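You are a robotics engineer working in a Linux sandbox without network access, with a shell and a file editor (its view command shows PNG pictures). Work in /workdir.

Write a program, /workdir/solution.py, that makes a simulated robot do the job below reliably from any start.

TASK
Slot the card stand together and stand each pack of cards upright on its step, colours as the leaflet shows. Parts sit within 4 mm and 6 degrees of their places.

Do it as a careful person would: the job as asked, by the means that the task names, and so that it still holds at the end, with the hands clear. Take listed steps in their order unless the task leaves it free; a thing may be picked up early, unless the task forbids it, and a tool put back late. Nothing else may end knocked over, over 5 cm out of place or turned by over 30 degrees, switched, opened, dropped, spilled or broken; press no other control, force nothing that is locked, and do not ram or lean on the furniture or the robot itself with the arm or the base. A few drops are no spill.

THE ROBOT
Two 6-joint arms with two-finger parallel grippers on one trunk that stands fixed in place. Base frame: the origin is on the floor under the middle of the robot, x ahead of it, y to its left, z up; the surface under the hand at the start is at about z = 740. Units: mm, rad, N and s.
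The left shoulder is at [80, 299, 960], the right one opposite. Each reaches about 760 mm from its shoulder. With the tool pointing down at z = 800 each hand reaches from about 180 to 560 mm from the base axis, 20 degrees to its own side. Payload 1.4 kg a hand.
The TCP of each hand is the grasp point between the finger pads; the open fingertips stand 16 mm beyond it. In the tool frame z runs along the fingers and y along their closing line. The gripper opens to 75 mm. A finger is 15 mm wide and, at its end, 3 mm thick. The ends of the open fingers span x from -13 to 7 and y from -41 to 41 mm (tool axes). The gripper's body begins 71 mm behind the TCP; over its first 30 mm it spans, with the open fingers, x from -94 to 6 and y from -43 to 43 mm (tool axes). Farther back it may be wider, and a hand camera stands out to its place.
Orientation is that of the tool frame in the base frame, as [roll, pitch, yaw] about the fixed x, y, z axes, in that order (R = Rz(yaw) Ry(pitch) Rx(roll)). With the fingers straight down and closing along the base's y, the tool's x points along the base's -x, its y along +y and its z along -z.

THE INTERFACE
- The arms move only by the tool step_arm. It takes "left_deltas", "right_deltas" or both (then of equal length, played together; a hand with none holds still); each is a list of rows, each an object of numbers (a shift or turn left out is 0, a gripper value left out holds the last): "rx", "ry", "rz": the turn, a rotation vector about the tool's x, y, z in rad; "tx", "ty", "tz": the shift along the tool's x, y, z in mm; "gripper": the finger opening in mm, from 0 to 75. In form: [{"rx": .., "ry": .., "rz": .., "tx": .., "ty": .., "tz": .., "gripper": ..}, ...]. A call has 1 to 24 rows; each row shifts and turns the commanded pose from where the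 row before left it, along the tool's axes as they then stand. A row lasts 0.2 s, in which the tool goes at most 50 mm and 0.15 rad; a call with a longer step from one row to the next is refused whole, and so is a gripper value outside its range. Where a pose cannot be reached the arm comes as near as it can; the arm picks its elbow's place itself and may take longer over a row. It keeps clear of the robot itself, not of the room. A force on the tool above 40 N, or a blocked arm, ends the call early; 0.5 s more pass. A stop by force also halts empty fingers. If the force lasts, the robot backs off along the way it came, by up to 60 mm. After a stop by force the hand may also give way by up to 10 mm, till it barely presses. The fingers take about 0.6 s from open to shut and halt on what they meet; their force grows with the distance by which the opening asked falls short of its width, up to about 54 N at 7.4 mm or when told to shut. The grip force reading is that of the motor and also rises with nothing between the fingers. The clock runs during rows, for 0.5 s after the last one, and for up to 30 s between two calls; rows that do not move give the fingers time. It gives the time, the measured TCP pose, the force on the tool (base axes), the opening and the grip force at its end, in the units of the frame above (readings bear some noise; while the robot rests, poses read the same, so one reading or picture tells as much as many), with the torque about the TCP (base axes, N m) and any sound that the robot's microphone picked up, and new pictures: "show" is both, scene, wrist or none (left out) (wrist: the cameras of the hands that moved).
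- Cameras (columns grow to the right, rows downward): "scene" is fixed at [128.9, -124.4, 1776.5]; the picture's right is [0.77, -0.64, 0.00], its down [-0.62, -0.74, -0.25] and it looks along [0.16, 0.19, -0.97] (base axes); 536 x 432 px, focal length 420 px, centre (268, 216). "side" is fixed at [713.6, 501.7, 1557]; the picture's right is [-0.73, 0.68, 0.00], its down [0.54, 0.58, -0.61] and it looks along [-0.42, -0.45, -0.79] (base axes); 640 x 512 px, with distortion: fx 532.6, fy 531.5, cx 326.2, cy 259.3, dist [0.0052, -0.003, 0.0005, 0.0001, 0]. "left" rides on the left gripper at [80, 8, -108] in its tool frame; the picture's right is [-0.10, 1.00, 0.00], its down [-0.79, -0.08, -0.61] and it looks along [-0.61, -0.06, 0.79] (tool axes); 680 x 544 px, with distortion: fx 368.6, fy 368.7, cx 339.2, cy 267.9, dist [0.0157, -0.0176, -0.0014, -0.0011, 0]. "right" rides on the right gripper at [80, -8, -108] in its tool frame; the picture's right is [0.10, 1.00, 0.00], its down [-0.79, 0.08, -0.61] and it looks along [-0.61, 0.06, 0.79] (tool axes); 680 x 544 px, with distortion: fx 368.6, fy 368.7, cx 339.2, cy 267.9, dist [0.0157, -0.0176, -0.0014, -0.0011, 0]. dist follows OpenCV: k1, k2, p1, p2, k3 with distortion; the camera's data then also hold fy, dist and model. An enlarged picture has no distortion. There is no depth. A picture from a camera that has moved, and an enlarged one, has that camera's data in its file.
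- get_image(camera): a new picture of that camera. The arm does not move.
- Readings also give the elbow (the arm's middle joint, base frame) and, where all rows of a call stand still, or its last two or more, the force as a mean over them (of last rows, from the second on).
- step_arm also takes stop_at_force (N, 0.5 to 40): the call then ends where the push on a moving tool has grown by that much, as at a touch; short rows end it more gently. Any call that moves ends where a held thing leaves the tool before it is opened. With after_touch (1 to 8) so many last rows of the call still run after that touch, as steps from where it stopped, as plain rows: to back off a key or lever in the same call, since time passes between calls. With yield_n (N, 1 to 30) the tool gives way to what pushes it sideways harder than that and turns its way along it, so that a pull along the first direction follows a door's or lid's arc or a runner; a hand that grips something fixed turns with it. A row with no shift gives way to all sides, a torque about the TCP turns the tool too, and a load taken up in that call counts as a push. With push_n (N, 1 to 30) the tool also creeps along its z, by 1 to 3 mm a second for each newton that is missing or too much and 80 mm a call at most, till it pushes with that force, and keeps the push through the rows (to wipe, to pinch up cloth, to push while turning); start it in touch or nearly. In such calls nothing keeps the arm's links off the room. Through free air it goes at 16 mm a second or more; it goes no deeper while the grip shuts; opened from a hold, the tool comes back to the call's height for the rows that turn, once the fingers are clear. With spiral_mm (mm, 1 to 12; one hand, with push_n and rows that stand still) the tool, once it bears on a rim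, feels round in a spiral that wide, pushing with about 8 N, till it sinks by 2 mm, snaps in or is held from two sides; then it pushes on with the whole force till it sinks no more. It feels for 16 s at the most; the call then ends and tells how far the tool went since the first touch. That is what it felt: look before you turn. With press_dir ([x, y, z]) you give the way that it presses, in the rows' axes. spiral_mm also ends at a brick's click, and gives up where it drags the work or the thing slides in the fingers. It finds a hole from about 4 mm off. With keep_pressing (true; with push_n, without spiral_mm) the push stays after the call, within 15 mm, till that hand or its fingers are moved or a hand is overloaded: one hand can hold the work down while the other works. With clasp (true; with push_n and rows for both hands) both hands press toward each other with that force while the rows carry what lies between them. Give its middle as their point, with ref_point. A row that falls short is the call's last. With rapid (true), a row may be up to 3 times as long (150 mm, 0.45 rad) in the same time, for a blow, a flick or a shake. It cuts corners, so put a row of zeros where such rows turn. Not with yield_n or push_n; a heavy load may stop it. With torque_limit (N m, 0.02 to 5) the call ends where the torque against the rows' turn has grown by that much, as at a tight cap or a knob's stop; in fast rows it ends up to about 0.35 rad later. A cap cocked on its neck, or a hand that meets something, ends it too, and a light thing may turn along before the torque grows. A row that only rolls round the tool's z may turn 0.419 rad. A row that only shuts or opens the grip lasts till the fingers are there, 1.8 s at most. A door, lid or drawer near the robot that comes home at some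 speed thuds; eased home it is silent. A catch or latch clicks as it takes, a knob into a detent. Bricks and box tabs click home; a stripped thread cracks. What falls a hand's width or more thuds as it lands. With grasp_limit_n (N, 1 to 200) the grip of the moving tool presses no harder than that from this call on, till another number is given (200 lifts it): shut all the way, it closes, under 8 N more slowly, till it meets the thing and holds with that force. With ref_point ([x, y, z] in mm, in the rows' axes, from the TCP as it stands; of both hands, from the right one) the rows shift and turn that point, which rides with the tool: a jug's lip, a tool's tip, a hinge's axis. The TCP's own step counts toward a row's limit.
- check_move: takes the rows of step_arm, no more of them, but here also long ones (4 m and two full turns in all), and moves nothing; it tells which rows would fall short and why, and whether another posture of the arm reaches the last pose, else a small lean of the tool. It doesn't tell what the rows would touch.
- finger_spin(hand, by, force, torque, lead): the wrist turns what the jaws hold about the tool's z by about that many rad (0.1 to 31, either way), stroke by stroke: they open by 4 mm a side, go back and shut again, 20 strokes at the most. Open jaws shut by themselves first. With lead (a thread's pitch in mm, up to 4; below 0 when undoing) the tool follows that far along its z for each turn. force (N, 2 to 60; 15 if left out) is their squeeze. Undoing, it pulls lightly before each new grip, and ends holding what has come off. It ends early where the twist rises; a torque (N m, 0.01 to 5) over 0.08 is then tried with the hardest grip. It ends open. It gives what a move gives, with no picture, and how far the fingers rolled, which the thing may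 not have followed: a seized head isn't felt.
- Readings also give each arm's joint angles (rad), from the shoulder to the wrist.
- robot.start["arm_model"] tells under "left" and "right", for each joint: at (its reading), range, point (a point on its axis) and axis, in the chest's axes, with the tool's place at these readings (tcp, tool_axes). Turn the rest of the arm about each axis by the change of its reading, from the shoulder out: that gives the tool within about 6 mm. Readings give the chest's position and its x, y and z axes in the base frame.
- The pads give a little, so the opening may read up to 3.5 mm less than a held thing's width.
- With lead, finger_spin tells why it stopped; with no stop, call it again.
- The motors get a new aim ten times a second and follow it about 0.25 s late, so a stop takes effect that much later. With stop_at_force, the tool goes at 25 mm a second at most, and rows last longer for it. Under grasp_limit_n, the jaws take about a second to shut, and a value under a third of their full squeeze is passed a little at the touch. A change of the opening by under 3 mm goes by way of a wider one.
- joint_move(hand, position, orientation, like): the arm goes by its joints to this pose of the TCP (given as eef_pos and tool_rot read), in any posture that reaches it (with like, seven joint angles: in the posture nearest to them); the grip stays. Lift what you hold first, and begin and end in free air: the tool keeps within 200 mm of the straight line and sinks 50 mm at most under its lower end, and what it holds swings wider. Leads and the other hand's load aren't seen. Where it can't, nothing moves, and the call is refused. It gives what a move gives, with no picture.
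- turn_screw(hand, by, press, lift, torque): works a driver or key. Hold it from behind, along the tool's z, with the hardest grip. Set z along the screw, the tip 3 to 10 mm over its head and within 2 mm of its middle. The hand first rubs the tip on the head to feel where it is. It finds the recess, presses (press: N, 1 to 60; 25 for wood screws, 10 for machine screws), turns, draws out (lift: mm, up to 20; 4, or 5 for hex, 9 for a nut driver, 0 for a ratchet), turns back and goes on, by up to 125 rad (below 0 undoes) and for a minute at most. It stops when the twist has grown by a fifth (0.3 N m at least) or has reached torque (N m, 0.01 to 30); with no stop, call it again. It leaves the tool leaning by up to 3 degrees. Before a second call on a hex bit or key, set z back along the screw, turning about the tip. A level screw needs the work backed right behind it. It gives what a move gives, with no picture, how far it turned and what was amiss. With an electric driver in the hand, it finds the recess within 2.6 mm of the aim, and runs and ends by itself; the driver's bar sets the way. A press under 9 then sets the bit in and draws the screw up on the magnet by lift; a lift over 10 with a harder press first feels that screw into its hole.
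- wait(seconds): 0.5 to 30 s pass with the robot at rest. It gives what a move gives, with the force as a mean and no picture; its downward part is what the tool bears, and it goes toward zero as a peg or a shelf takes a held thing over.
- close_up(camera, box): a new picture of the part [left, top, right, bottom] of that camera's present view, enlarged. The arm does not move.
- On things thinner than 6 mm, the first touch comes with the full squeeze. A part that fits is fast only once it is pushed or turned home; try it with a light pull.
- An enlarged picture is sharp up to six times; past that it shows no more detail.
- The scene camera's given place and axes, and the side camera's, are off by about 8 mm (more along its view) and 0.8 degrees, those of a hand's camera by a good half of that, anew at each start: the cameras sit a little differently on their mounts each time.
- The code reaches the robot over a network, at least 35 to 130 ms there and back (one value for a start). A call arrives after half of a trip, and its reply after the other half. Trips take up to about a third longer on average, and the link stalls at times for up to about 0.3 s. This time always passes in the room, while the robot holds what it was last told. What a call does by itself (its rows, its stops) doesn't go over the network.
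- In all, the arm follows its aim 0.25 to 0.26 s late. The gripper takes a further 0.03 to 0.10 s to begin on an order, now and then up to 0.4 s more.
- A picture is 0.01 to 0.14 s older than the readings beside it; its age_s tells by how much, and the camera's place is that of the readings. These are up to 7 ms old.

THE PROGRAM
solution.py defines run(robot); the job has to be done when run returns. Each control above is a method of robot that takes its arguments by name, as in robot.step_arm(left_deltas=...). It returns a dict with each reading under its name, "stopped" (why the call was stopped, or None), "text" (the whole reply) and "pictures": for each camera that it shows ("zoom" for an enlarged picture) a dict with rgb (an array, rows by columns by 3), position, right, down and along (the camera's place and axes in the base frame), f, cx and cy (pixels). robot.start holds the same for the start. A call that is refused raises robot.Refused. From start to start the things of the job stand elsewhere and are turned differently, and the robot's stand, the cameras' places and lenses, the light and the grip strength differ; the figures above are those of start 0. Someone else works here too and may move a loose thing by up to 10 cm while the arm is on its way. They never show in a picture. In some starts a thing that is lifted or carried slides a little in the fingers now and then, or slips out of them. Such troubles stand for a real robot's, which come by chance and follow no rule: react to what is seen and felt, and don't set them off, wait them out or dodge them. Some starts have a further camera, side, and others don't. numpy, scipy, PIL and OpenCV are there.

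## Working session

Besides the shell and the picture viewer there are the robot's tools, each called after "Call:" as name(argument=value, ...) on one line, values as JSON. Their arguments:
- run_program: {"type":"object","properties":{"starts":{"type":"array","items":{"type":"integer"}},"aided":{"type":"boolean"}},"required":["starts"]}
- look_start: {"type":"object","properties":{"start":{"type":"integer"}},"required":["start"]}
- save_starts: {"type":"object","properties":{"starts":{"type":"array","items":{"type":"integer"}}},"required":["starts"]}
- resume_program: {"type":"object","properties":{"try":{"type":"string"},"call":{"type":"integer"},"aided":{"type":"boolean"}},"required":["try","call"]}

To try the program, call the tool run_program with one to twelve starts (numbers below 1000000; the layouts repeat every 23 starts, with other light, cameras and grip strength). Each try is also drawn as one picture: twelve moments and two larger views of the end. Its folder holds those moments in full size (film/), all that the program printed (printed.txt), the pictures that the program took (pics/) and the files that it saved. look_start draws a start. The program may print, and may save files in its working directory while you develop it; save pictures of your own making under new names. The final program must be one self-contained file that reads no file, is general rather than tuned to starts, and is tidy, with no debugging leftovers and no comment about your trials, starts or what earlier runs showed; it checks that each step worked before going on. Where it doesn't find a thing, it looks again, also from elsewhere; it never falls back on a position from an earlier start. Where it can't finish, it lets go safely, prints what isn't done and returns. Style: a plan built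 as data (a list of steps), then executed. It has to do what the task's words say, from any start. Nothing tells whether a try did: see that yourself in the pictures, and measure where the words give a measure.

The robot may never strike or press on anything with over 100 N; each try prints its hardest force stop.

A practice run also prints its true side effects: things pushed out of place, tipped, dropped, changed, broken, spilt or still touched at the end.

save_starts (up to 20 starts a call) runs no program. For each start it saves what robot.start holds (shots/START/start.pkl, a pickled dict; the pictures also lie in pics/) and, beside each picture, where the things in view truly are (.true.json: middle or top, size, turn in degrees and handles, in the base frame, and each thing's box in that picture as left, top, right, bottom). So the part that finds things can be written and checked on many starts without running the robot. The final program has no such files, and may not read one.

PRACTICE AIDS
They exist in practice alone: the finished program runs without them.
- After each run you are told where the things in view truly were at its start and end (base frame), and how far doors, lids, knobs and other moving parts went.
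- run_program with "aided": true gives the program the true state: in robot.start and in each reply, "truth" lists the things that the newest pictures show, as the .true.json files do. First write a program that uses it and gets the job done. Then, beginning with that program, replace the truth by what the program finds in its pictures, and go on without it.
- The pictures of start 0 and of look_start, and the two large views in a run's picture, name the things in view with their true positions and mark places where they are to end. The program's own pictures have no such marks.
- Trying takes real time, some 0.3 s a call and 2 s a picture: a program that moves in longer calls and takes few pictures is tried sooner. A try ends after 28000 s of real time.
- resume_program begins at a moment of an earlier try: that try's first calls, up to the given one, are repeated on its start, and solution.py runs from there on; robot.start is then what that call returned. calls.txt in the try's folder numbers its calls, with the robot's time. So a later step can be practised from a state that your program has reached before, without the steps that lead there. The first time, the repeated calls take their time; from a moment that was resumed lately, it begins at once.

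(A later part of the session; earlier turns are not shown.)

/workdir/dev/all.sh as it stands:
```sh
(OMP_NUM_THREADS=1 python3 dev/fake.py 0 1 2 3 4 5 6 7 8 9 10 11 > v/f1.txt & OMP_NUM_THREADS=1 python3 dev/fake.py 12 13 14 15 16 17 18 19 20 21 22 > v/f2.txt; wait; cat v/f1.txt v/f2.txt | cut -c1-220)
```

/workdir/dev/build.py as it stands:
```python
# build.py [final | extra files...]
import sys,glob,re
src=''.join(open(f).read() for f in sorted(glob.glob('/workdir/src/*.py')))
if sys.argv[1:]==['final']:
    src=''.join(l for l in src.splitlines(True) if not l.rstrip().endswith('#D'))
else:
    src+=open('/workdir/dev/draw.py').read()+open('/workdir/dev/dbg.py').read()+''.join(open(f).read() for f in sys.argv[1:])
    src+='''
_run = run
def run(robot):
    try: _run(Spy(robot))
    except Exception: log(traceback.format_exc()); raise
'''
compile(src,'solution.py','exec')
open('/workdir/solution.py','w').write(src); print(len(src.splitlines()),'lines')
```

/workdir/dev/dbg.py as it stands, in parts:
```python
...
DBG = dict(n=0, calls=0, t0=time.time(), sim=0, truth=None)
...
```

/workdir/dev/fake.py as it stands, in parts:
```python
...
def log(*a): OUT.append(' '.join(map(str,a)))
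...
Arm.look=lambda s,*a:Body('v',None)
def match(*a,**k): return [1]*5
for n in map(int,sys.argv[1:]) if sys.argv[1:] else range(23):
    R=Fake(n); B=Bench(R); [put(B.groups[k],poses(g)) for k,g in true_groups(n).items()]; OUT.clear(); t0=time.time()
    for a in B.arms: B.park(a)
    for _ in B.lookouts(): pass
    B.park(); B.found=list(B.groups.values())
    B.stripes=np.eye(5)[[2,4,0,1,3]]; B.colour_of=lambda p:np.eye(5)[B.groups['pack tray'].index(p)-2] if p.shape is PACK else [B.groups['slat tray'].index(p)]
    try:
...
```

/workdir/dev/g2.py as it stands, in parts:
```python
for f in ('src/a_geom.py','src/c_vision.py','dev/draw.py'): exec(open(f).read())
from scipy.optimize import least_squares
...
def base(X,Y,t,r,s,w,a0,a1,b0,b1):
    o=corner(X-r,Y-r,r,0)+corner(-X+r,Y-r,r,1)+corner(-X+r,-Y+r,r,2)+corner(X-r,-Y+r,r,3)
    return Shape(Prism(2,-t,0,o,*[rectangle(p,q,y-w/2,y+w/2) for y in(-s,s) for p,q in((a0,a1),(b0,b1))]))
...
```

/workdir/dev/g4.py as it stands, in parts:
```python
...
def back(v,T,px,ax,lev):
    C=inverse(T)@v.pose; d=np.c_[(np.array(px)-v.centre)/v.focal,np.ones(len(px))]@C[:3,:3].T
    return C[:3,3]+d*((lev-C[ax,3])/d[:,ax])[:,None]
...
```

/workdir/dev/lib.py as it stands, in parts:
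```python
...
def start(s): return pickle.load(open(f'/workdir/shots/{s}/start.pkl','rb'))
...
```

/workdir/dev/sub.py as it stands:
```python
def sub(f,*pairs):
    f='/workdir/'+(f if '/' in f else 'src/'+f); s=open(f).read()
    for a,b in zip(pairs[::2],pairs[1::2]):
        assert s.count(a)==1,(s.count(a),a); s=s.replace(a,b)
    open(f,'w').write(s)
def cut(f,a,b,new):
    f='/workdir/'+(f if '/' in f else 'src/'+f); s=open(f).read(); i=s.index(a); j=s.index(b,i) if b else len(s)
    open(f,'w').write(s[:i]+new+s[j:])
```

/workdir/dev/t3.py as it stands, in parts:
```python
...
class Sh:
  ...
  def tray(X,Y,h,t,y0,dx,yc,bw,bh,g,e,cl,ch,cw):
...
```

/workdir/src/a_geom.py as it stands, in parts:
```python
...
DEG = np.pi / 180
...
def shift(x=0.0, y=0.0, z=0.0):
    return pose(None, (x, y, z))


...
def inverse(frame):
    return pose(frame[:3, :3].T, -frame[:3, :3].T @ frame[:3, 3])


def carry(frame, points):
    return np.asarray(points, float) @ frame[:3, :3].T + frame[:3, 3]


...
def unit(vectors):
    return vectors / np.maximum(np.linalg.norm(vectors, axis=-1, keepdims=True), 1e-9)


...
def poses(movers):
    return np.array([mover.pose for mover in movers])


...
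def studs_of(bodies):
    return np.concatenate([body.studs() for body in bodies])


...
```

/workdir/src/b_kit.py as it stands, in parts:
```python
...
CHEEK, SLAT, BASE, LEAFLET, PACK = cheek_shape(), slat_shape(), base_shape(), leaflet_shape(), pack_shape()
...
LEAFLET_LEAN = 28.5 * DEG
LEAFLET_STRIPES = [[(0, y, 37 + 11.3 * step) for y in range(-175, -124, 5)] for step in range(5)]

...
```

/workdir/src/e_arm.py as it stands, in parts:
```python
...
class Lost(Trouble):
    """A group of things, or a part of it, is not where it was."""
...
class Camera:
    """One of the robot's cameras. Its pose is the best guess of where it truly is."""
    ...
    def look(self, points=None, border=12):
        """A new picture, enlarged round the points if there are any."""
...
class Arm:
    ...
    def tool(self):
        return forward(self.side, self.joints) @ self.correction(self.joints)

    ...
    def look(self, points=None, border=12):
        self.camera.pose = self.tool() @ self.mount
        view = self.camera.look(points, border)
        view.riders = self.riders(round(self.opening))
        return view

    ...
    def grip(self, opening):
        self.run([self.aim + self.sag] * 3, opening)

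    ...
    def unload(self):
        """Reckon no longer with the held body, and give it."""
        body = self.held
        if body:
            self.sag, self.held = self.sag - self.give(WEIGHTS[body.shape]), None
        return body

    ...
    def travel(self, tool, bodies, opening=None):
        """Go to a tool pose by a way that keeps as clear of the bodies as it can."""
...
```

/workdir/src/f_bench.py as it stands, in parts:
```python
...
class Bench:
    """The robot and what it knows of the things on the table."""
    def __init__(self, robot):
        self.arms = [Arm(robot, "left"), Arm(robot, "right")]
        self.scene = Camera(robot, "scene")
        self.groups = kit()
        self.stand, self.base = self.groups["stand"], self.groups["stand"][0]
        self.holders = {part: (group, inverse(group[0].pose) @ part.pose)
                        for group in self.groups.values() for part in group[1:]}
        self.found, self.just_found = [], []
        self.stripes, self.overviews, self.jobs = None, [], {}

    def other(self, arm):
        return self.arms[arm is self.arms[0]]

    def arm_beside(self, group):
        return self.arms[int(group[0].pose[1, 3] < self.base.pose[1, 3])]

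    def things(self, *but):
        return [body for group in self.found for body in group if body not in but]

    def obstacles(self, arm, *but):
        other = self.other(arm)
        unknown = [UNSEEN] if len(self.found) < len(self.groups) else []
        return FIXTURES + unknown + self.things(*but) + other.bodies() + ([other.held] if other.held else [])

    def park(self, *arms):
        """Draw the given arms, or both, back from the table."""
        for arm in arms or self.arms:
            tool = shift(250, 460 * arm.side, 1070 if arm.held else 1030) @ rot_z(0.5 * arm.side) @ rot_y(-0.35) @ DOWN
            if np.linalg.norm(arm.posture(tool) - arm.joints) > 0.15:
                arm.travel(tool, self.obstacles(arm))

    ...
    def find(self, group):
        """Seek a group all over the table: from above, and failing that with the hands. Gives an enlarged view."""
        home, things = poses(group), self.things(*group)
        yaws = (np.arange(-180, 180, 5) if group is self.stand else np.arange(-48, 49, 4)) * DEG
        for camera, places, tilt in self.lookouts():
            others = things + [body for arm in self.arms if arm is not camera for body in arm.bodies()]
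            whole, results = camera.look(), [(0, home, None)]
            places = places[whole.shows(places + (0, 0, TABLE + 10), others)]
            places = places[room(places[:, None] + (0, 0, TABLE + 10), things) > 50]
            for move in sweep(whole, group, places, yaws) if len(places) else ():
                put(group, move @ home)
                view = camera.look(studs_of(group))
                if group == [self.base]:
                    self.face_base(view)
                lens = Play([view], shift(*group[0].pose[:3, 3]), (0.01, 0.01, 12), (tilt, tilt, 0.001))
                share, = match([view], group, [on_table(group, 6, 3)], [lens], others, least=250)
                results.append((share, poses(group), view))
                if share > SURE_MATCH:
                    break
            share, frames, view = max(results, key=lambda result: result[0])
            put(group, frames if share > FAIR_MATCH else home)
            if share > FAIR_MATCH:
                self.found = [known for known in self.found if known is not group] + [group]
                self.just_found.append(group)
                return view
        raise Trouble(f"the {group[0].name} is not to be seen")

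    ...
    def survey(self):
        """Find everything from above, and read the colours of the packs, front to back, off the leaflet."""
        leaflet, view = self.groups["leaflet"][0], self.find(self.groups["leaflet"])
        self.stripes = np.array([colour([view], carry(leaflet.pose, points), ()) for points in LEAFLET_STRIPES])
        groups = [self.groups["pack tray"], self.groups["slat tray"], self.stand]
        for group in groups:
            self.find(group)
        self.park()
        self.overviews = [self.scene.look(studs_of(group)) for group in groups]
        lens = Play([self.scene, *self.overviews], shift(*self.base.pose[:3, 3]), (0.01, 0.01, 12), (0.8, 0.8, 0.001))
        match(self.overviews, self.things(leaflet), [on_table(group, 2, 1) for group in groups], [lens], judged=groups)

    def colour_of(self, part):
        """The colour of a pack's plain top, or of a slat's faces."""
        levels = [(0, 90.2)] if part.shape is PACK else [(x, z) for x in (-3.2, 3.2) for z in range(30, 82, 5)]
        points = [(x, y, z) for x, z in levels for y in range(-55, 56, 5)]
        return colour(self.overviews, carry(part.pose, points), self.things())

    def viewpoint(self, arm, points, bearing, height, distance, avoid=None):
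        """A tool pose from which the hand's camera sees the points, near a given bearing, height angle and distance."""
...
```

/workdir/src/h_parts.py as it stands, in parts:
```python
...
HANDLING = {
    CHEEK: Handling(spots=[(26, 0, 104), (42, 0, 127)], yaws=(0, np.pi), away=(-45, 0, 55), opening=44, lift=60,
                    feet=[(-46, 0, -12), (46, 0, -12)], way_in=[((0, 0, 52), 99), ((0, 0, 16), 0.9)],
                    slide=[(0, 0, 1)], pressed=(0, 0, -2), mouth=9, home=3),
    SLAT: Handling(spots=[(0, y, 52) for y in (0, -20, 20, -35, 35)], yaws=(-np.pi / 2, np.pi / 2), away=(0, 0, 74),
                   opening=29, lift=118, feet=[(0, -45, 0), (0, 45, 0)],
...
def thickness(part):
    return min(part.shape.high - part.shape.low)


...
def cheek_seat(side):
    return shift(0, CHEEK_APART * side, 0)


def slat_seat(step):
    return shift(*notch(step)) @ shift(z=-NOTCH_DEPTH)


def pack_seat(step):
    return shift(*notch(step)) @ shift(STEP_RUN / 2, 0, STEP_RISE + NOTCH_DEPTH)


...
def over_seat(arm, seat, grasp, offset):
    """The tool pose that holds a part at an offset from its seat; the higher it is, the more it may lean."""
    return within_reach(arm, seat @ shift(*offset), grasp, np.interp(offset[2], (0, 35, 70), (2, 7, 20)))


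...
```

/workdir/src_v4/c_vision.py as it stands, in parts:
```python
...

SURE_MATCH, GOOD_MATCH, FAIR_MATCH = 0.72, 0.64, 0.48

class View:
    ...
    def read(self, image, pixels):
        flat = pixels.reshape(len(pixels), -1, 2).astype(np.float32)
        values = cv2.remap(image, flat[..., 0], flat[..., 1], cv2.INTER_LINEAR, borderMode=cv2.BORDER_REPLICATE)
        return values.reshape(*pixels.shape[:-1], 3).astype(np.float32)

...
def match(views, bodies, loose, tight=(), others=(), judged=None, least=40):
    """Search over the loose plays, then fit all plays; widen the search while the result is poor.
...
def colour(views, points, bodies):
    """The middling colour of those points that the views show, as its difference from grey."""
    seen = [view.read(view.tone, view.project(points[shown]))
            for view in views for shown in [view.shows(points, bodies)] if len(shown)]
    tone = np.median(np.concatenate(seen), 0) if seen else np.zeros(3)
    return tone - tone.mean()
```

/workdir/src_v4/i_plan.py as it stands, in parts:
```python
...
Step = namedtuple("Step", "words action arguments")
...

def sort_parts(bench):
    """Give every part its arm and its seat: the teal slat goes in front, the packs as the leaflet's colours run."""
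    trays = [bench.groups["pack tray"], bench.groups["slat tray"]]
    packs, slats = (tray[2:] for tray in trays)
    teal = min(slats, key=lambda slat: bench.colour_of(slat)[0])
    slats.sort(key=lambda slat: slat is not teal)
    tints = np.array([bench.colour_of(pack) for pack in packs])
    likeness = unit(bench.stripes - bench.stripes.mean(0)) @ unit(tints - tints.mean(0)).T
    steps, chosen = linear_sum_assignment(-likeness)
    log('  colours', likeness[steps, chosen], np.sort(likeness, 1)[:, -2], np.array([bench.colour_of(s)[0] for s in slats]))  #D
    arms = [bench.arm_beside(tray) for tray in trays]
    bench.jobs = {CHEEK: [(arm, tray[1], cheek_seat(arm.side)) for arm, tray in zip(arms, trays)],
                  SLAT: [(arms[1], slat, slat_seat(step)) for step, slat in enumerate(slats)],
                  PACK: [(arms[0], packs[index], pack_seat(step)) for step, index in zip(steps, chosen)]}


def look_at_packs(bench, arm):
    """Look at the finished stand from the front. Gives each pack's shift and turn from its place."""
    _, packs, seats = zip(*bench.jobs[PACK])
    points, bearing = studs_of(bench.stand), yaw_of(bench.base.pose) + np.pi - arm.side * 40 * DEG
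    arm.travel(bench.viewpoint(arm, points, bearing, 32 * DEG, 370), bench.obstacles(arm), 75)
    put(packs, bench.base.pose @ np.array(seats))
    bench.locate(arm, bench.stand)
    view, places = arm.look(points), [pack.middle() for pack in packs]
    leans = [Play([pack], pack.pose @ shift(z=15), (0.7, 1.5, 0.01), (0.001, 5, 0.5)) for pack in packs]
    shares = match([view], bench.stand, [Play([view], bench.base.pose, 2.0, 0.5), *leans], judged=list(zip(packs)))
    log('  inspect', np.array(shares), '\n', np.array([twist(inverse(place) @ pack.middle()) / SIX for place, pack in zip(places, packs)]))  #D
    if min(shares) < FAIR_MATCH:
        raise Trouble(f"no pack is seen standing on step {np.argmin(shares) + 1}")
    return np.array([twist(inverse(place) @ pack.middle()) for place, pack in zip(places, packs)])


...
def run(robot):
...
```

View /workdir/v/a.png

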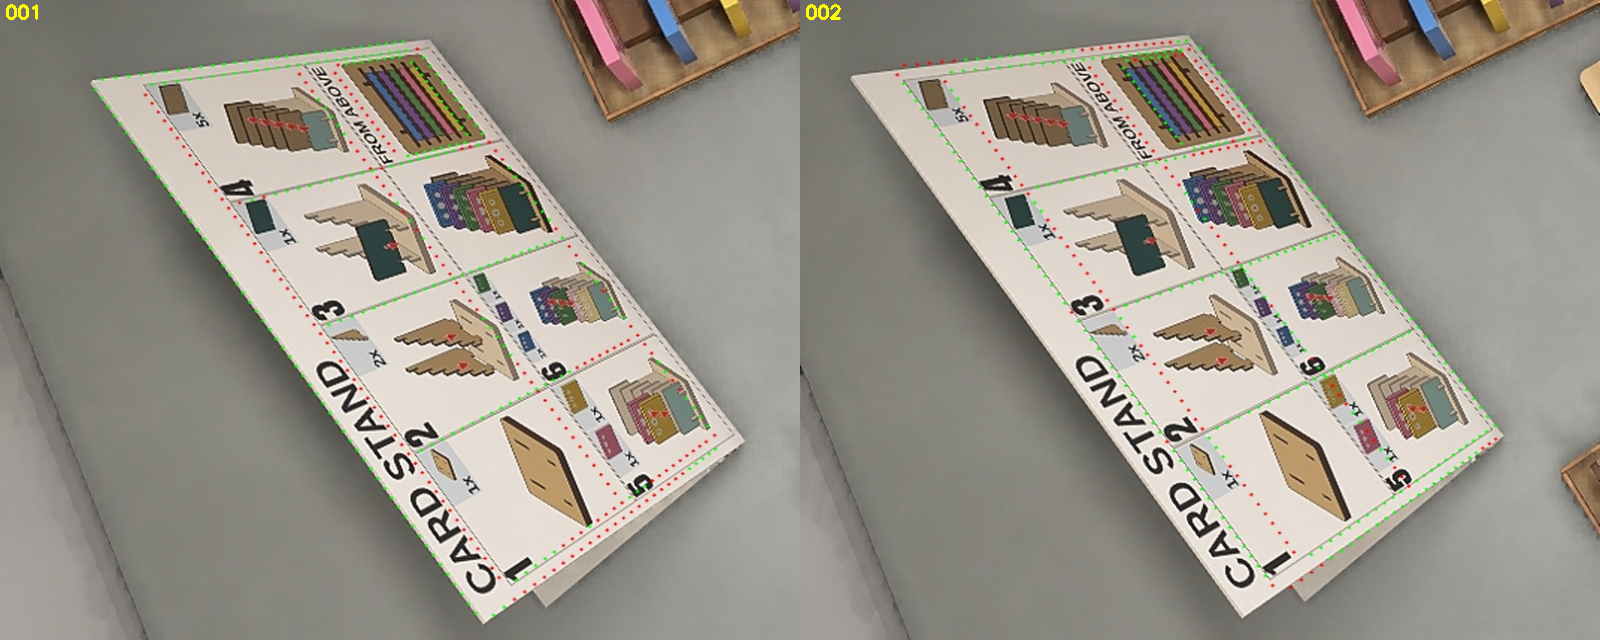

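```bash
cd /workdir && python3 - <<'E'
exec(open('dev/sub.py').read())
sub('f_bench.py','''        """Find everything from above, and read the colours of the packs, front to back, off the leaflet."""
        leaflet, view = self.groups["leaflet"][0], self.find(self.groups["leaflet"])
        self.stripes = np.array([colour([view], carry(leaflet.pose, points), ()) for points in LEAFLET_STRIPES])
        groups = [self.groups["pack tray"], self.groups["slat tray"], self.stand]
        for group in groups:
''','''        """Find everything from above, and tell from that how the scene camera truly sits."""
        leaflet, groups = self.groups["leaflet"], [self.groups["pack tray"], self.groups["slat tray"], self.stand]
        for group in (leaflet, *groups):
''','self.things(leaflet), [on_table','self.things(*leaflet), [on_table',
'self.stripes, self.overviews, self.jobs = None, [], {}','self.overviews, self.jobs = [], {}',
''' and failing that with the hands. Gives an enlarged view."""''',''' and failing that with the hands."""''',
'[(0, home, None)]','[(0, home)]',
'''                results.append((share, poses(group), view))
                if share > SURE_MATCH:
                    break
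            share, frames, view = max''','''                results.append((share, poses(group)))
                if share > CLEAR_MATCH:
                    break
            share, frames = max''','''                self.just_found.append(group)
                return view
''','''                self.just_found.append(group)
                return
''')
sub('c_vision.py','SURE_MATCH, GOOD_MATCH, FAIR_MATCH = 0.72, 0.64, 0.48','CLEAR_MATCH, SURE_MATCH, GOOD_MATCH, FAIR_MATCH = 0.84, 0.72, 0.64, 0.48')
sub('b_kit.py','LEAFLET_STRIPES = [[(0, y, 37 + 11.3 * step) for y in range(-175, -124, 5)] for step in range(5)]','LEAFLET_STRIPES = np.array([[(0, y, 37 + 11.3 * step) for y in range(-175, -124, 5)] for step in range(5)])')
cut('i_plan.py','def sort_parts','def look_at_packs','''def leaflet_views(bench, points):
    """Enlarged views of some points on the leaflet: from above, and then from each hand."""
    yield bench.scene.look(points, 30)
    for arm in bench.arms:
        bench.park(bench.other(arm))
        arm.travel(bench.viewpoint(arm, points, np.pi - arm.side * 25 * DEG, 40 * DEG, 420), bench.obstacles(arm), 75)
        yield arm.look(points, 60)


def read_leaflet(bench, packs):
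    """The packs in the order of the stripes in the leaflet's view from above, which runs from front to back."""
    sheet, tints = bench.groups["leaflet"][0].pose, np.array([bench.colour_of(pack) for pack in packs])
    tints = unit(tints - tints.mean(0))
    for view in leaflet_views(bench, carry(sheet, LEAFLET_STRIPES.reshape(-1, 3))):
        readings = []
        for height in range(-30, 31, 2):
            stripes = np.array([colour([view], row, ()) for row in carry(sheet @ shift(z=height), LEAFLET_STRIPES)])
            stripes -= stripes.mean(0)
            order = linear_sum_assignment(-stripes @ tints.T)[1]
            readings.append((np.sum(stripes * tints[order]), np.sum(unit(stripes) * tints[order], 1), order))
        _, likeness, order = max(readings, key=lambda reading: reading[0])
        log('  colours', likeness, order, 'height', 2 * np.argmax([r[0] for r in readings]) - 30, 'best', round(_), 'rival', round(max([0] + [r[0] for r in readings if np.any(r[2] != order)])))  #D
        if likeness.min() > 0.9:
            return [packs[index] for index in order]
    raise Lost(bench.groups["leaflet"])


def sort_parts(bench):
    """Give every part its arm and its seat: the teal slat goes in front, the packs as the leaflet's colours run."""
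    trays = [bench.groups["pack tray"], bench.groups["slat tray"]]
    packs, slats = read_leaflet(bench, trays[0][2:]), trays[1][2:]
    teal = min(slats, key=lambda slat: bench.colour_of(slat)[0])
    slats.sort(key=lambda slat: slat is not teal)
    arms = [bench.arm_beside(tray) for tray in trays]
    bench.jobs = {CHEEK: [(arm, tray[1], cheek_seat(arm.side)) for arm, tray in zip(arms, trays)],
                  SLAT: [(arms[1], slat, slat_seat(step)) for step, slat in enumerate(slats)],
                  PACK: [(arms[0], pack, pack_seat(step)) for step, pack in enumerate(packs)]}


''')
sub('dev/fake.py',"B.stripes=np.eye(5)[[2,4,0,1,3]]; ","")
sub('dev/fake.py',"def match(*a,**k): return [1]*5\n","""def match(*a,**k): return [1]*5
Camera.look=lambda *a:None
def read_leaflet(b,packs):
    for _ in leaflet_views(b,carry(b.groups['leaflet'][0].pose,LEAFLET_STRIPES.reshape(-1,3))): pass
    return [packs[i] for i in (2,4,0,1,3)]
""")
open('dev/x9.py','w').write('''
_r9 = run
def make_plan():
    def again(bench, skip):
        global leaflet_views
        def lv(b, p):
            g = _lv(b, p)
            for _ in range(skip): next(g)
            yield from g
        leaflet_views = lv
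        sort_parts(bench)
    return [Step("find", get_bearings, ())] + [Step("sort %d" % k, again, (k,)) for k in range(3)] + [Step("park", Bench.park, ())]
_lv = leaflet_views
''')
E
python3 dev/build.py dev/x9.py
```

```text
1808 lines
```

Call:
run_program(starts=[92,102,97,105,87], aided=true)

```text
start 92: the program ran to its end; ended at 58 s after 49 calls; force stops 0; side effects: none; picture: runs/028_start92/film.png
truly, at the start (base frame, mm): card stand base middle [436.0, 74.0, 749.0], turned 85.0 degrees; stepped cheek middle [401.0, 446.0, 838.0], turned -90.0 degrees; stepped cheek middle [399.0, -267.0, 838.0], turned -91.0 degrees; teal name slat middle [302.0, 327.0, 790.0], turned -90.0 degrees; plain slat middle [342.0, 327.0, 790.0], turned -90.0 degrees; plain slat middle [382.0, 327.0, 790.0], turned -90.0 degrees; plain slat middle [422.0, 328.0, 790.0], turned -90.0 degrees; plain slat middle [462.0, 328.0, 790.0], turned -90.0 degrees; plain slat middle [502.0, 328.0, 790.0], turned -90.0 degrees; yellow notecard pack middle [401.0, -151.0, 793.0], turned -91.0 degrees; pink notecard pack middle [498.0, -152.0, 793.0], turned -91.0 degrees; green notecard pack middle [303.0, -150.0, 793.0], turned -91.0 degrees; purple notecard pack middle [352.0, -150.0, 793.0], turned -91.0 degrees; blue notecard pack middle [449.0, -152.0, 793.0], turned -91.0 degrees; card pack tray middle [400.0, -187.0, 756.0], turned -91.0 degrees; slat tray middle [402.0, 358.0, 756.0], turned -90.0 degrees
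truly, at the end (base frame, mm): card stand base middle [436.0, 74.0, 749.0], turned 85.0 degrees; stepped cheek middle [401.0, 446.0, 838.0], turned -90.0 degrees; stepped cheek middle [399.0, -267.0, 838.0], turned -91.0 degrees; teal name slat middle [302.0, 327.0, 790.0], turned -90.0 degrees; plain slat middle [342.0, 327.0, 790.0], turned -90.0 degrees; plain slat middle [382.0, 327.0, 790.0], turned -90.0 degrees; plain slat middle [422.0, 328.0, 790.0], turned -90.0 degrees; plain slat middle [462.0, 328.0, 790.0], turned -90.0 degrees; plain slat middle [502.0, 328.0, 790.0], turned -90.0 degrees; yellow notecard pack middle [401.0, -151.0, 793.0], turned -91.0 degrees; pink notecard pack middle [498.0, -152.0, 793.0], turned -91.0 degrees; green notecard pack middle [303.0, -150.0, 793.0], turned -91.0 degrees; purple notecard pack middle [352.0, -150.0, 793.0], turned -91.0 degrees; blue notecard pack middle [449.0, -152.0, 793.0], turned -91.0 degrees; slat tray middle [402.0, 358.0, 756.0], turned -90.0 degrees; card pack tray middle [400.0, -187.0, 756.0], turned -91.0 degrees
The stand is slotted together and every pack stands on its step.

start 102: the program ran to its end; ended at 64 s after 50 calls; force stops 0; side effects: none; picture: runs/028_start102/film.png
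truly, at the start (base frame, mm): card stand base middle [395.0, -131.0, 749.0], turned 92.0 degrees; stepped cheek middle [486.0, 248.0, 838.0], turned -85.0 degrees; stepped cheek middle [508.0, -455.0, 838.0], turned -92.0 degrees; teal name slat middle [397.0, 122.0, 790.0], turned -85.0 degrees; plain slat middle [437.0, 125.0, 790.0], turned -85.0 degrees; plain slat middle [477.0, 129.0, 790.0], turned -85.0 degrees; plain slat middle [517.0, 132.0, 790.0], turned -85.0 degrees; plain slat middle [556.0, 136.0, 790.0], turned -85.0 degrees; plain slat middle [596.0, 139.0, 790.0], turned -85.0 degrees; yellow notecard pack middle [511.0, -339.0, 793.0], turned -92.0 degrees; pink notecard pack middle [609.0, -342.0, 793.0], turned -92.0 degrees; green notecard pack middle [413.0, -336.0, 793.0], turned -92.0 degrees; purple notecard pack middle [462.0, -338.0, 793.0], turned -92.0 degrees; blue notecard pack middle [560.0, -340.0, 793.0], turned -92.0 degrees; slat tray middle [494.0, 160.0, 756.0], turned -85.0 degrees; card pack tray middle [510.0, -375.0, 756.0], turned -92.0 degrees
truly, at the end (base frame, mm): card stand base middle [395.0, -131.0, 749.0], turned 92.0 degrees; stepped cheek middle [486.0, 248.0, 838.0], turned -85.0 degrees; stepped cheek middle [508.0, -455.0, 838.0], turned -92.0 degrees; teal name slat middle [397.0, 122.0, 790.0], turned -85.0 degrees; plain slat middle [437.0, 125.0, 790.0], turned -85.0 degrees; plain slat middle [477.0, 129.0, 790.0], turned -85.0 degrees; plain slat middle [517.0, 132.0, 790.0], turned -85.0 degrees; plain slat middle [556.0, 136.0, 790.0], turned -85.0 degrees; plain slat middle [596.0, 139.0, 790.0], turned -85.0 degrees; yellow notecard pack middle [511.0, -339.0, 793.0], turned -92.0 degrees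; pink notecard pack middle [609.0, -342.0, 793.0], turned -92.0 degrees; green notecard pack middle [413.0, -336.0, 793.0], turned -92.0 degrees; purple notecard pack middle [462.0, -338.0, 793.0], turned -92.0 degrees; blue notecard pack middle [560.0, -340.0, 793.0], turned -92.0 degrees; card pack tray middle [510.0, -375.0, 756.0], turned -92.0 degrees
The stand is slotted together and every pack stands on its step.

start 97: the program ran to its end; ended at 62 s after 46 calls; force stops 0; side effects: none; picture: runs/028_start97/film.png
truly, at the start (base frame, mm): card stand base middle [509.0, 69.0, 749.0], turned -161.0 degrees; stepped cheek middle [475.0, 458.0, 838.0], turned -113.0 degrees; stepped cheek middle [457.0, -259.0, 838.0], turned -93.0 degrees; teal name slat middle [338.0, 388.0, 790.0], turned -113.0 degrees; plain slat middle [375.0, 372.0, 790.0], turned -113.0 degrees; plain slat middle [412.0, 357.0, 790.0], turned -113.0 degrees; plain slat middle [449.0, 342.0, 790.0], turned -113.0 degrees; plain slat middle [486.0, 326.0, 790.0], turned -113.0 degrees; plain slat middle [522.0, 311.0, 790.0], turned -113.0 degrees; yellow notecard pack middle [463.0, -143.0, 793.0], turned -93.0 degrees; pink notecard pack middle [561.0, -148.0, 793.0], turned -93.0 degrees; green notecard pack middle [365.0, -139.0, 793.0], turned -93.0 degrees; purple notecard pack middle [414.0, -141.0, 793.0], turned -93.0 degrees; blue notecard pack middle [512.0, -146.0, 793.0], turned -93.0 degrees; slat tray middle [442.0, 377.0, 756.0], turned -113.0 degrees; card pack tray middle [461.0, -179.0, 756.0], turned -93.0 degrees
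truly, at the end (base frame, mm): card stand base middle [509.0, 69.0, 749.0], turned -161.0 degrees; stepped cheek middle [475.0, 458.0, 838.0], turned -113.0 degrees; stepped cheek middle [457.0, -259.0, 838.0], turned -93.0 degrees; teal name slat middle [338.0, 388.0, 790.0], turned -113.0 degrees; plain slat middle [375.0, 372.0, 790.0], turned -113.0 degrees; plain slat middle [412.0, 357.0, 790.0], turned -113.0 degrees; plain slat middle [449.0, 342.0, 790.0], turned -113.0 degrees; plain slat middle [486.0, 326.0, 790.0], turned -113.0 degrees; plain slat middle [522.0, 311.0, 790.0], turned -113.0 degrees; yellow notecard pack middle [463.0, -143.0, 793.0], turned -93.0 degrees; pink notecard pack middle [561.0, -148.0, 793.0], turned -93.0 degrees; green notecard pack middle [365.0, -139.0, 793.0], turned -93.0 degrees; purple notecard pack middle [414.0, -141.0, 793.0], turned -93.0 degrees; blue notecard pack middle [512.0, -146.0, 793.0], turned -93.0 degrees; slat tray middle [442.0, 377.0, 756.0], turned -113.0 degrees
The stand is slotted together and every pack stands on its step.

start 105: the program ran to its end; ended at 61 s after 48 calls; force stops 0; side effects: none; picture: runs/028_start105/film.png
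truly, at the start (base frame, mm): card stand base middle [439.0, -100.0, 749.0], turned -64.0 degrees; stepped cheek middle [500.0, 254.0, 838.0], turned -90.0 degrees; stepped cheek middle [508.0, -469.0, 838.0], turned -85.0 degrees; teal name slat middle [399.0, 136.0, 790.0], turned -90.0 degrees; plain slat middle [439.0, 136.0, 790.0], turned -90.0 degrees; plain slat middle [479.0, 136.0, 790.0], turned -90.0 degrees; plain slat middle [519.0, 135.0, 790.0], turned -90.0 degrees; plain slat middle [559.0, 135.0, 790.0], turned -90.0 degrees; plain slat middle [599.0, 135.0, 790.0], turned -90.0 degrees; yellow notecard pack middle [499.0, -353.0, 793.0], turned -85.0 degrees; pink notecard pack middle [596.0, -345.0, 793.0], turned -85.0 degrees; green notecard pack middle [401.0, -361.0, 793.0], turned -85.0 degrees; purple notecard pack middle [450.0, -357.0, 793.0], turned -85.0 degrees; blue notecard pack middle [547.0, -349.0, 793.0], turned -85.0 degrees; card pack tray middle [501.0, -389.0, 756.0], turned -85.0 degrees; slat tray middle [500.0, 166.0, 756.0], turned -90.0 degrees
truly, at the end (base frame, mm): card stand base middle [439.0, -100.0, 749.0], turned -64.0 degrees; stepped cheek middle [500.0, 254.0, 838.0], turned -90.0 degrees; stepped cheek middle [508.0, -469.0, 838.0], turned -85.0 degrees; teal name slat middle [399.0, 136.0, 790.0], turned -90.0 degrees; plain slat middle [439.0, 136.0, 790.0], turned -90.0 degrees; plain slat middle [479.0, 136.0, 790.0], turned -90.0 degrees; plain slat middle [519.0, 135.0, 790.0], turned -90.0 degrees; plain slat middle [559.0, 135.0, 790.0], turned -90.0 degrees; plain slat middle [599.0, 135.0, 790.0], turned -90.0 degrees; yellow notecard pack middle [499.0, -353.0, 793.0], turned -85.0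 degrees; pink notecard pack middle [596.0, -345.0, 793.0], turned -85.0 degrees; green notecard pack middle [401.0, -361.0, 793.0], turned -85.0 degrees; purple notecard pack middle [450.0, -357.0, 793.0], turned -85.0 degrees; blue notecard pack middle [547.0, -349.0, 793.0], turned -85.0 degrees; card pack tray middle [501.0, -389.0, 756.0], turned -85.0 degrees
The stand is slotted together and every pack stands on its step.

start 87: the program ran to its end; ended at 61 s after 48 calls; force stops 0; side effects: none; picture: runs/028_start87/film.png
truly, at the start (base frame, mm): card stand base middle [514.0, -39.0, 749.0], turned 97.0 degrees; stepped cheek middle [452.0, 300.0, 838.0], turned -93.0 degrees; stepped cheek middle [456.0, -394.0, 838.0], turned -94.0 degrees; teal name slat middle [345.0, 188.0, 790.0], turned -93.0 degrees; plain slat middle [385.0, 185.0, 790.0], turned -93.0 degrees; plain slat middle [425.0, 183.0, 790.0], turned -93.0 degrees; plain slat middle [465.0, 181.0, 790.0], turned -93.0 degrees; plain slat middle [505.0, 178.0, 790.0], turned -93.0 degrees; plain slat middle [545.0, 176.0, 790.0], turned -93.0 degrees; yellow notecard pack middle [464.0, -278.0, 793.0], turned -94.0 degrees; pink notecard pack middle [562.0, -285.0, 793.0], turned -94.0 degrees; green notecard pack middle [366.0, -271.0, 793.0], turned -94.0 degrees; purple notecard pack middle [415.0, -275.0, 793.0], turned -94.0 degrees; blue notecard pack middle [513.0, -282.0, 793.0], turned -94.0 degrees; card pack tray middle [461.0, -314.0, 756.0], turned -94.0 degrees; slat tray middle [447.0, 212.0, 756.0], turned -93.0 degrees
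truly, at the end (base frame, mm): card stand base middle [514.0, -39.0, 749.0], turned 97.0 degrees; stepped cheek middle [452.0, 300.0, 838.0], turned -93.0 degrees; stepped cheek middle [456.0, -394.0, 838.0], turned -94.0 degrees; teal name slat middle [345.0, 188.0, 790.0], turned -93.0 degrees; plain slat middle [385.0, 185.0, 790.0], turned -93.0 degrees; plain slat middle [425.0, 183.0, 790.0], turned -93.0 degrees; plain slat middle [465.0, 181.0, 790.0], turned -93.0 degrees; plain slat middle [505.0, 178.0, 790.0], turned -93.0 degrees; plain slat middle [545.0, 176.0, 790.0], turned -93.0 degrees; yellow notecard pack middle [464.0, -278.0, 793.0], turned -94.0 degrees; pink notecard pack middle [562.0, -285.0, 793.0], turned -94.0 degrees; green notecard pack middle [366.0, -271.0, 793.0], turned -94.0 degrees; purple notecard pack middle [415.0, -275.0, 793.0], turned -94.0 degrees; blue notecard pack middle [513.0, -282.0, 793.0], turned -94.0 degrees; card pack tray middle [461.0, -314.0, 756.0], turned -94.0 degrees; slat tray middle [447.0, 212.0, 756.0], turned -93.0 degrees
The stand is slotted together and every pack stands on its step.
```

```bash
cd /workdir && grep -H "colours\|TROUBLE" runs/028*/log.txt | cut -c1-200; head -8 runs/028_start92/log.txt | cut -c1-100
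```

```text
runs/028_start102/log.txt:[38 39s 39s]   colours [1.   1.   1.   0.99 1.  ] [2 4 0 1 3] height 6 best 168 rival 133
runs/028_start102/log.txt:[42 47s 43s]   colours [1.   1.   0.99 0.99 1.  ] [2 4 0 1 3] height 18 best 171 rival 134
runs/028_start102/log.txt:[49 60s 50s]   colours [1.   1.   0.99 0.99 1.  ] [2 4 0 1 3] height 8 best 168 rival 133
runs/028_start105/log.txt:[36 39s 35s]   colours [1.   0.97 1.   1.   1.  ] [2 4 0 1 3] height 10 best 170 rival 131
runs/028_start105/log.txt:[40 46s 39s]   colours [1.   0.97 1.   0.99 1.  ] [2 4 0 1 3] height 12 best 170 rival 131
runs/028_start105/log.txt:[47 57s 44s]   colours [1.   0.97 1.   1.   1.  ] [2 4 0 1 3] height 12 best 172 rival 134
runs/028_start87/log.txt:[36 39s 37s]   colours [1. 1. 1. 1. 1.] [2 4 0 1 3] height 6 best 167 rival 131
runs/028_start87/log.txt:[40 46s 41s]   colours [1. 1. 1. 1. 1.] [2 4 0 1 3] height 8 best 171 rival 133
runs/028_start87/log.txt:[47 57s 47s]   colours [1. 1. 1. 1. 1.] [2 4 0 1 3] height 8 best 170 rival 133
runs/028_start92/log.txt:[39 40s 39s]   colours [1. 1. 1. 1. 1.] [2 4 0 1 3] height 6 best 167 rival 132
runs/028_start92/log.txt:[42 44s 41s]   colours [1. 1. 1. 1. 1.] [2 4 0 1 3] height 8 best 167 rival 132
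runs/028_start92/log.txt:[48 53s 47s]   colours [1. 1. 1. 1. 1.] [2 4 0 1 3] height 10 best 166 rival 131
runs/028_start97/log.txt:[36 41s 39s]   colours [1.   0.99 1.   1.   1.  ] [2 4 0 1 3] height 8 best 170 rival 132
runs/028_start97/log.txt:[39 46s 42s]   colours [1.   0.99 1.   1.   1.  ] [2 4 0 1 3] height 12 best 169 rival 132
runs/028_start97/log.txt:[45 56s 48s]   colours [1.   0.99 1.   1.   1.  ] [2 4 0 1 3] height 8 best 170 rival 131
[0 0s 0s] STEP find
[0 0s 0s]    travel left via 0 checks 0 ends [42.71 60.  ] goal [ 0.71 -0.22  1.82  1.2   0.07  0.2 
[1 1s 1s]    travel right via 0 checks 0 ends [60. 60.] goal [-0.71 -0.22  1.82  1.2  -0.07 -0.2 ] 3
[4 6s 5s]    shot 1 [0.75] [354 264]
[5 6s 6s]    shot 2 [0.75] [352 263]
[6 6s 6s]    shot 3 [0.75] [354 264]
[7 6s 7s]    shot 4 [0.46 0.46 0.46 0.41] [394 163]
[9 6s 10s]    shot 5 [0.94] [1117 1048]
```

```bash
cd /workdir && sed -i 's/for height in range(-30, 31, 2):/for height in range(-36, 45, 2):/; s/readings\]) - 30/readings]) - 36/' src/i_plan.py && cat > dev/x10.py <<'E'

_r10 = run
def state(bench):
    return dict(groups={k: [(b.name, b.pose) for b in g] for k, g in bench.groups.items()}, arms=[a.tool() for a in bench.arms], mounts=[a.mount for a in bench.arms])
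def run(robot):
    global insert, install
    rng = np.random.default_rng(int(abs(sum(robot.start['left_eef_pos']) + sum(robot.start['right_eef_pos'])) * 10))
    drops = [(CHEEK, 0), (CHEEK, 1)] if rng.random() < 0.2 else [(SLAT, rng.integers(6)), (PACK, rng.integers(5))]
    oins, oinst = insert, install
    class Skip(Exception): pass
    def ins(bench, arm, part, seat):
        if not any(bench.jobs[s][n][1] is part for s, n in drops): return oins(bench, arm, part, seat)
        real, frac = arm.robot, rng.random()
        class Opener:
            def step_arm(s, **kw):
                rows = list(kw.values())[0]; rows[int(frac * (len(rows) - 1))]['gripper'] = thickness(part) + 3.5
                return real.step_arm(**kw)
        arm.robot = Opener()
        try: arm.travel(over_seat(arm, bench.base.pose @ seat, inverse(arm.hold), HANDLING[part.shape].way_in[0][0]), bench.obstacles(arm))
        except Trouble: pass
        arm.robot = real; arm.unload(); arm.shut = False; arm.grip(40)
        bench.park()
        views = [bench.scene.look(), bench.scene.look(studs_of(bench.stand + bench.holders[part][0]))]
        r = robot.get_image(camera='scene')
        log('DROP', part.name, round(frac, 2), [t for t in r['truth'] if part.name in t['name'] and 'tray' not in t['name']])
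        pickle.dump(dict(state(bench), views=[(v.rgb, v.focal, v.centre, v.pose) for v in views], truth=r['truth'], part=part.name, last=part.pose), open('drop%d.pkl' % DBG['calls'], 'wb'))
        cv2.imwrite('drop%d.png' % DBG['calls'], views[1].rgb[:, :, ::-1])
        raise Skip
    def inst(bench, shape, n):
        if drops[-1] is None: return
        if shape is SLAT and drops[0] is None: return
        try: oinst(bench, shape, n)
        except Skip:
            if (shape, n) == drops[-1]: raise KeyboardInterrupt
    insert, install = ins, inst
    try: _r10(robot)
    except KeyboardInterrupt: pass
E
python3 dev/build.py dev/x10.py
```

```text
1832 lines
```

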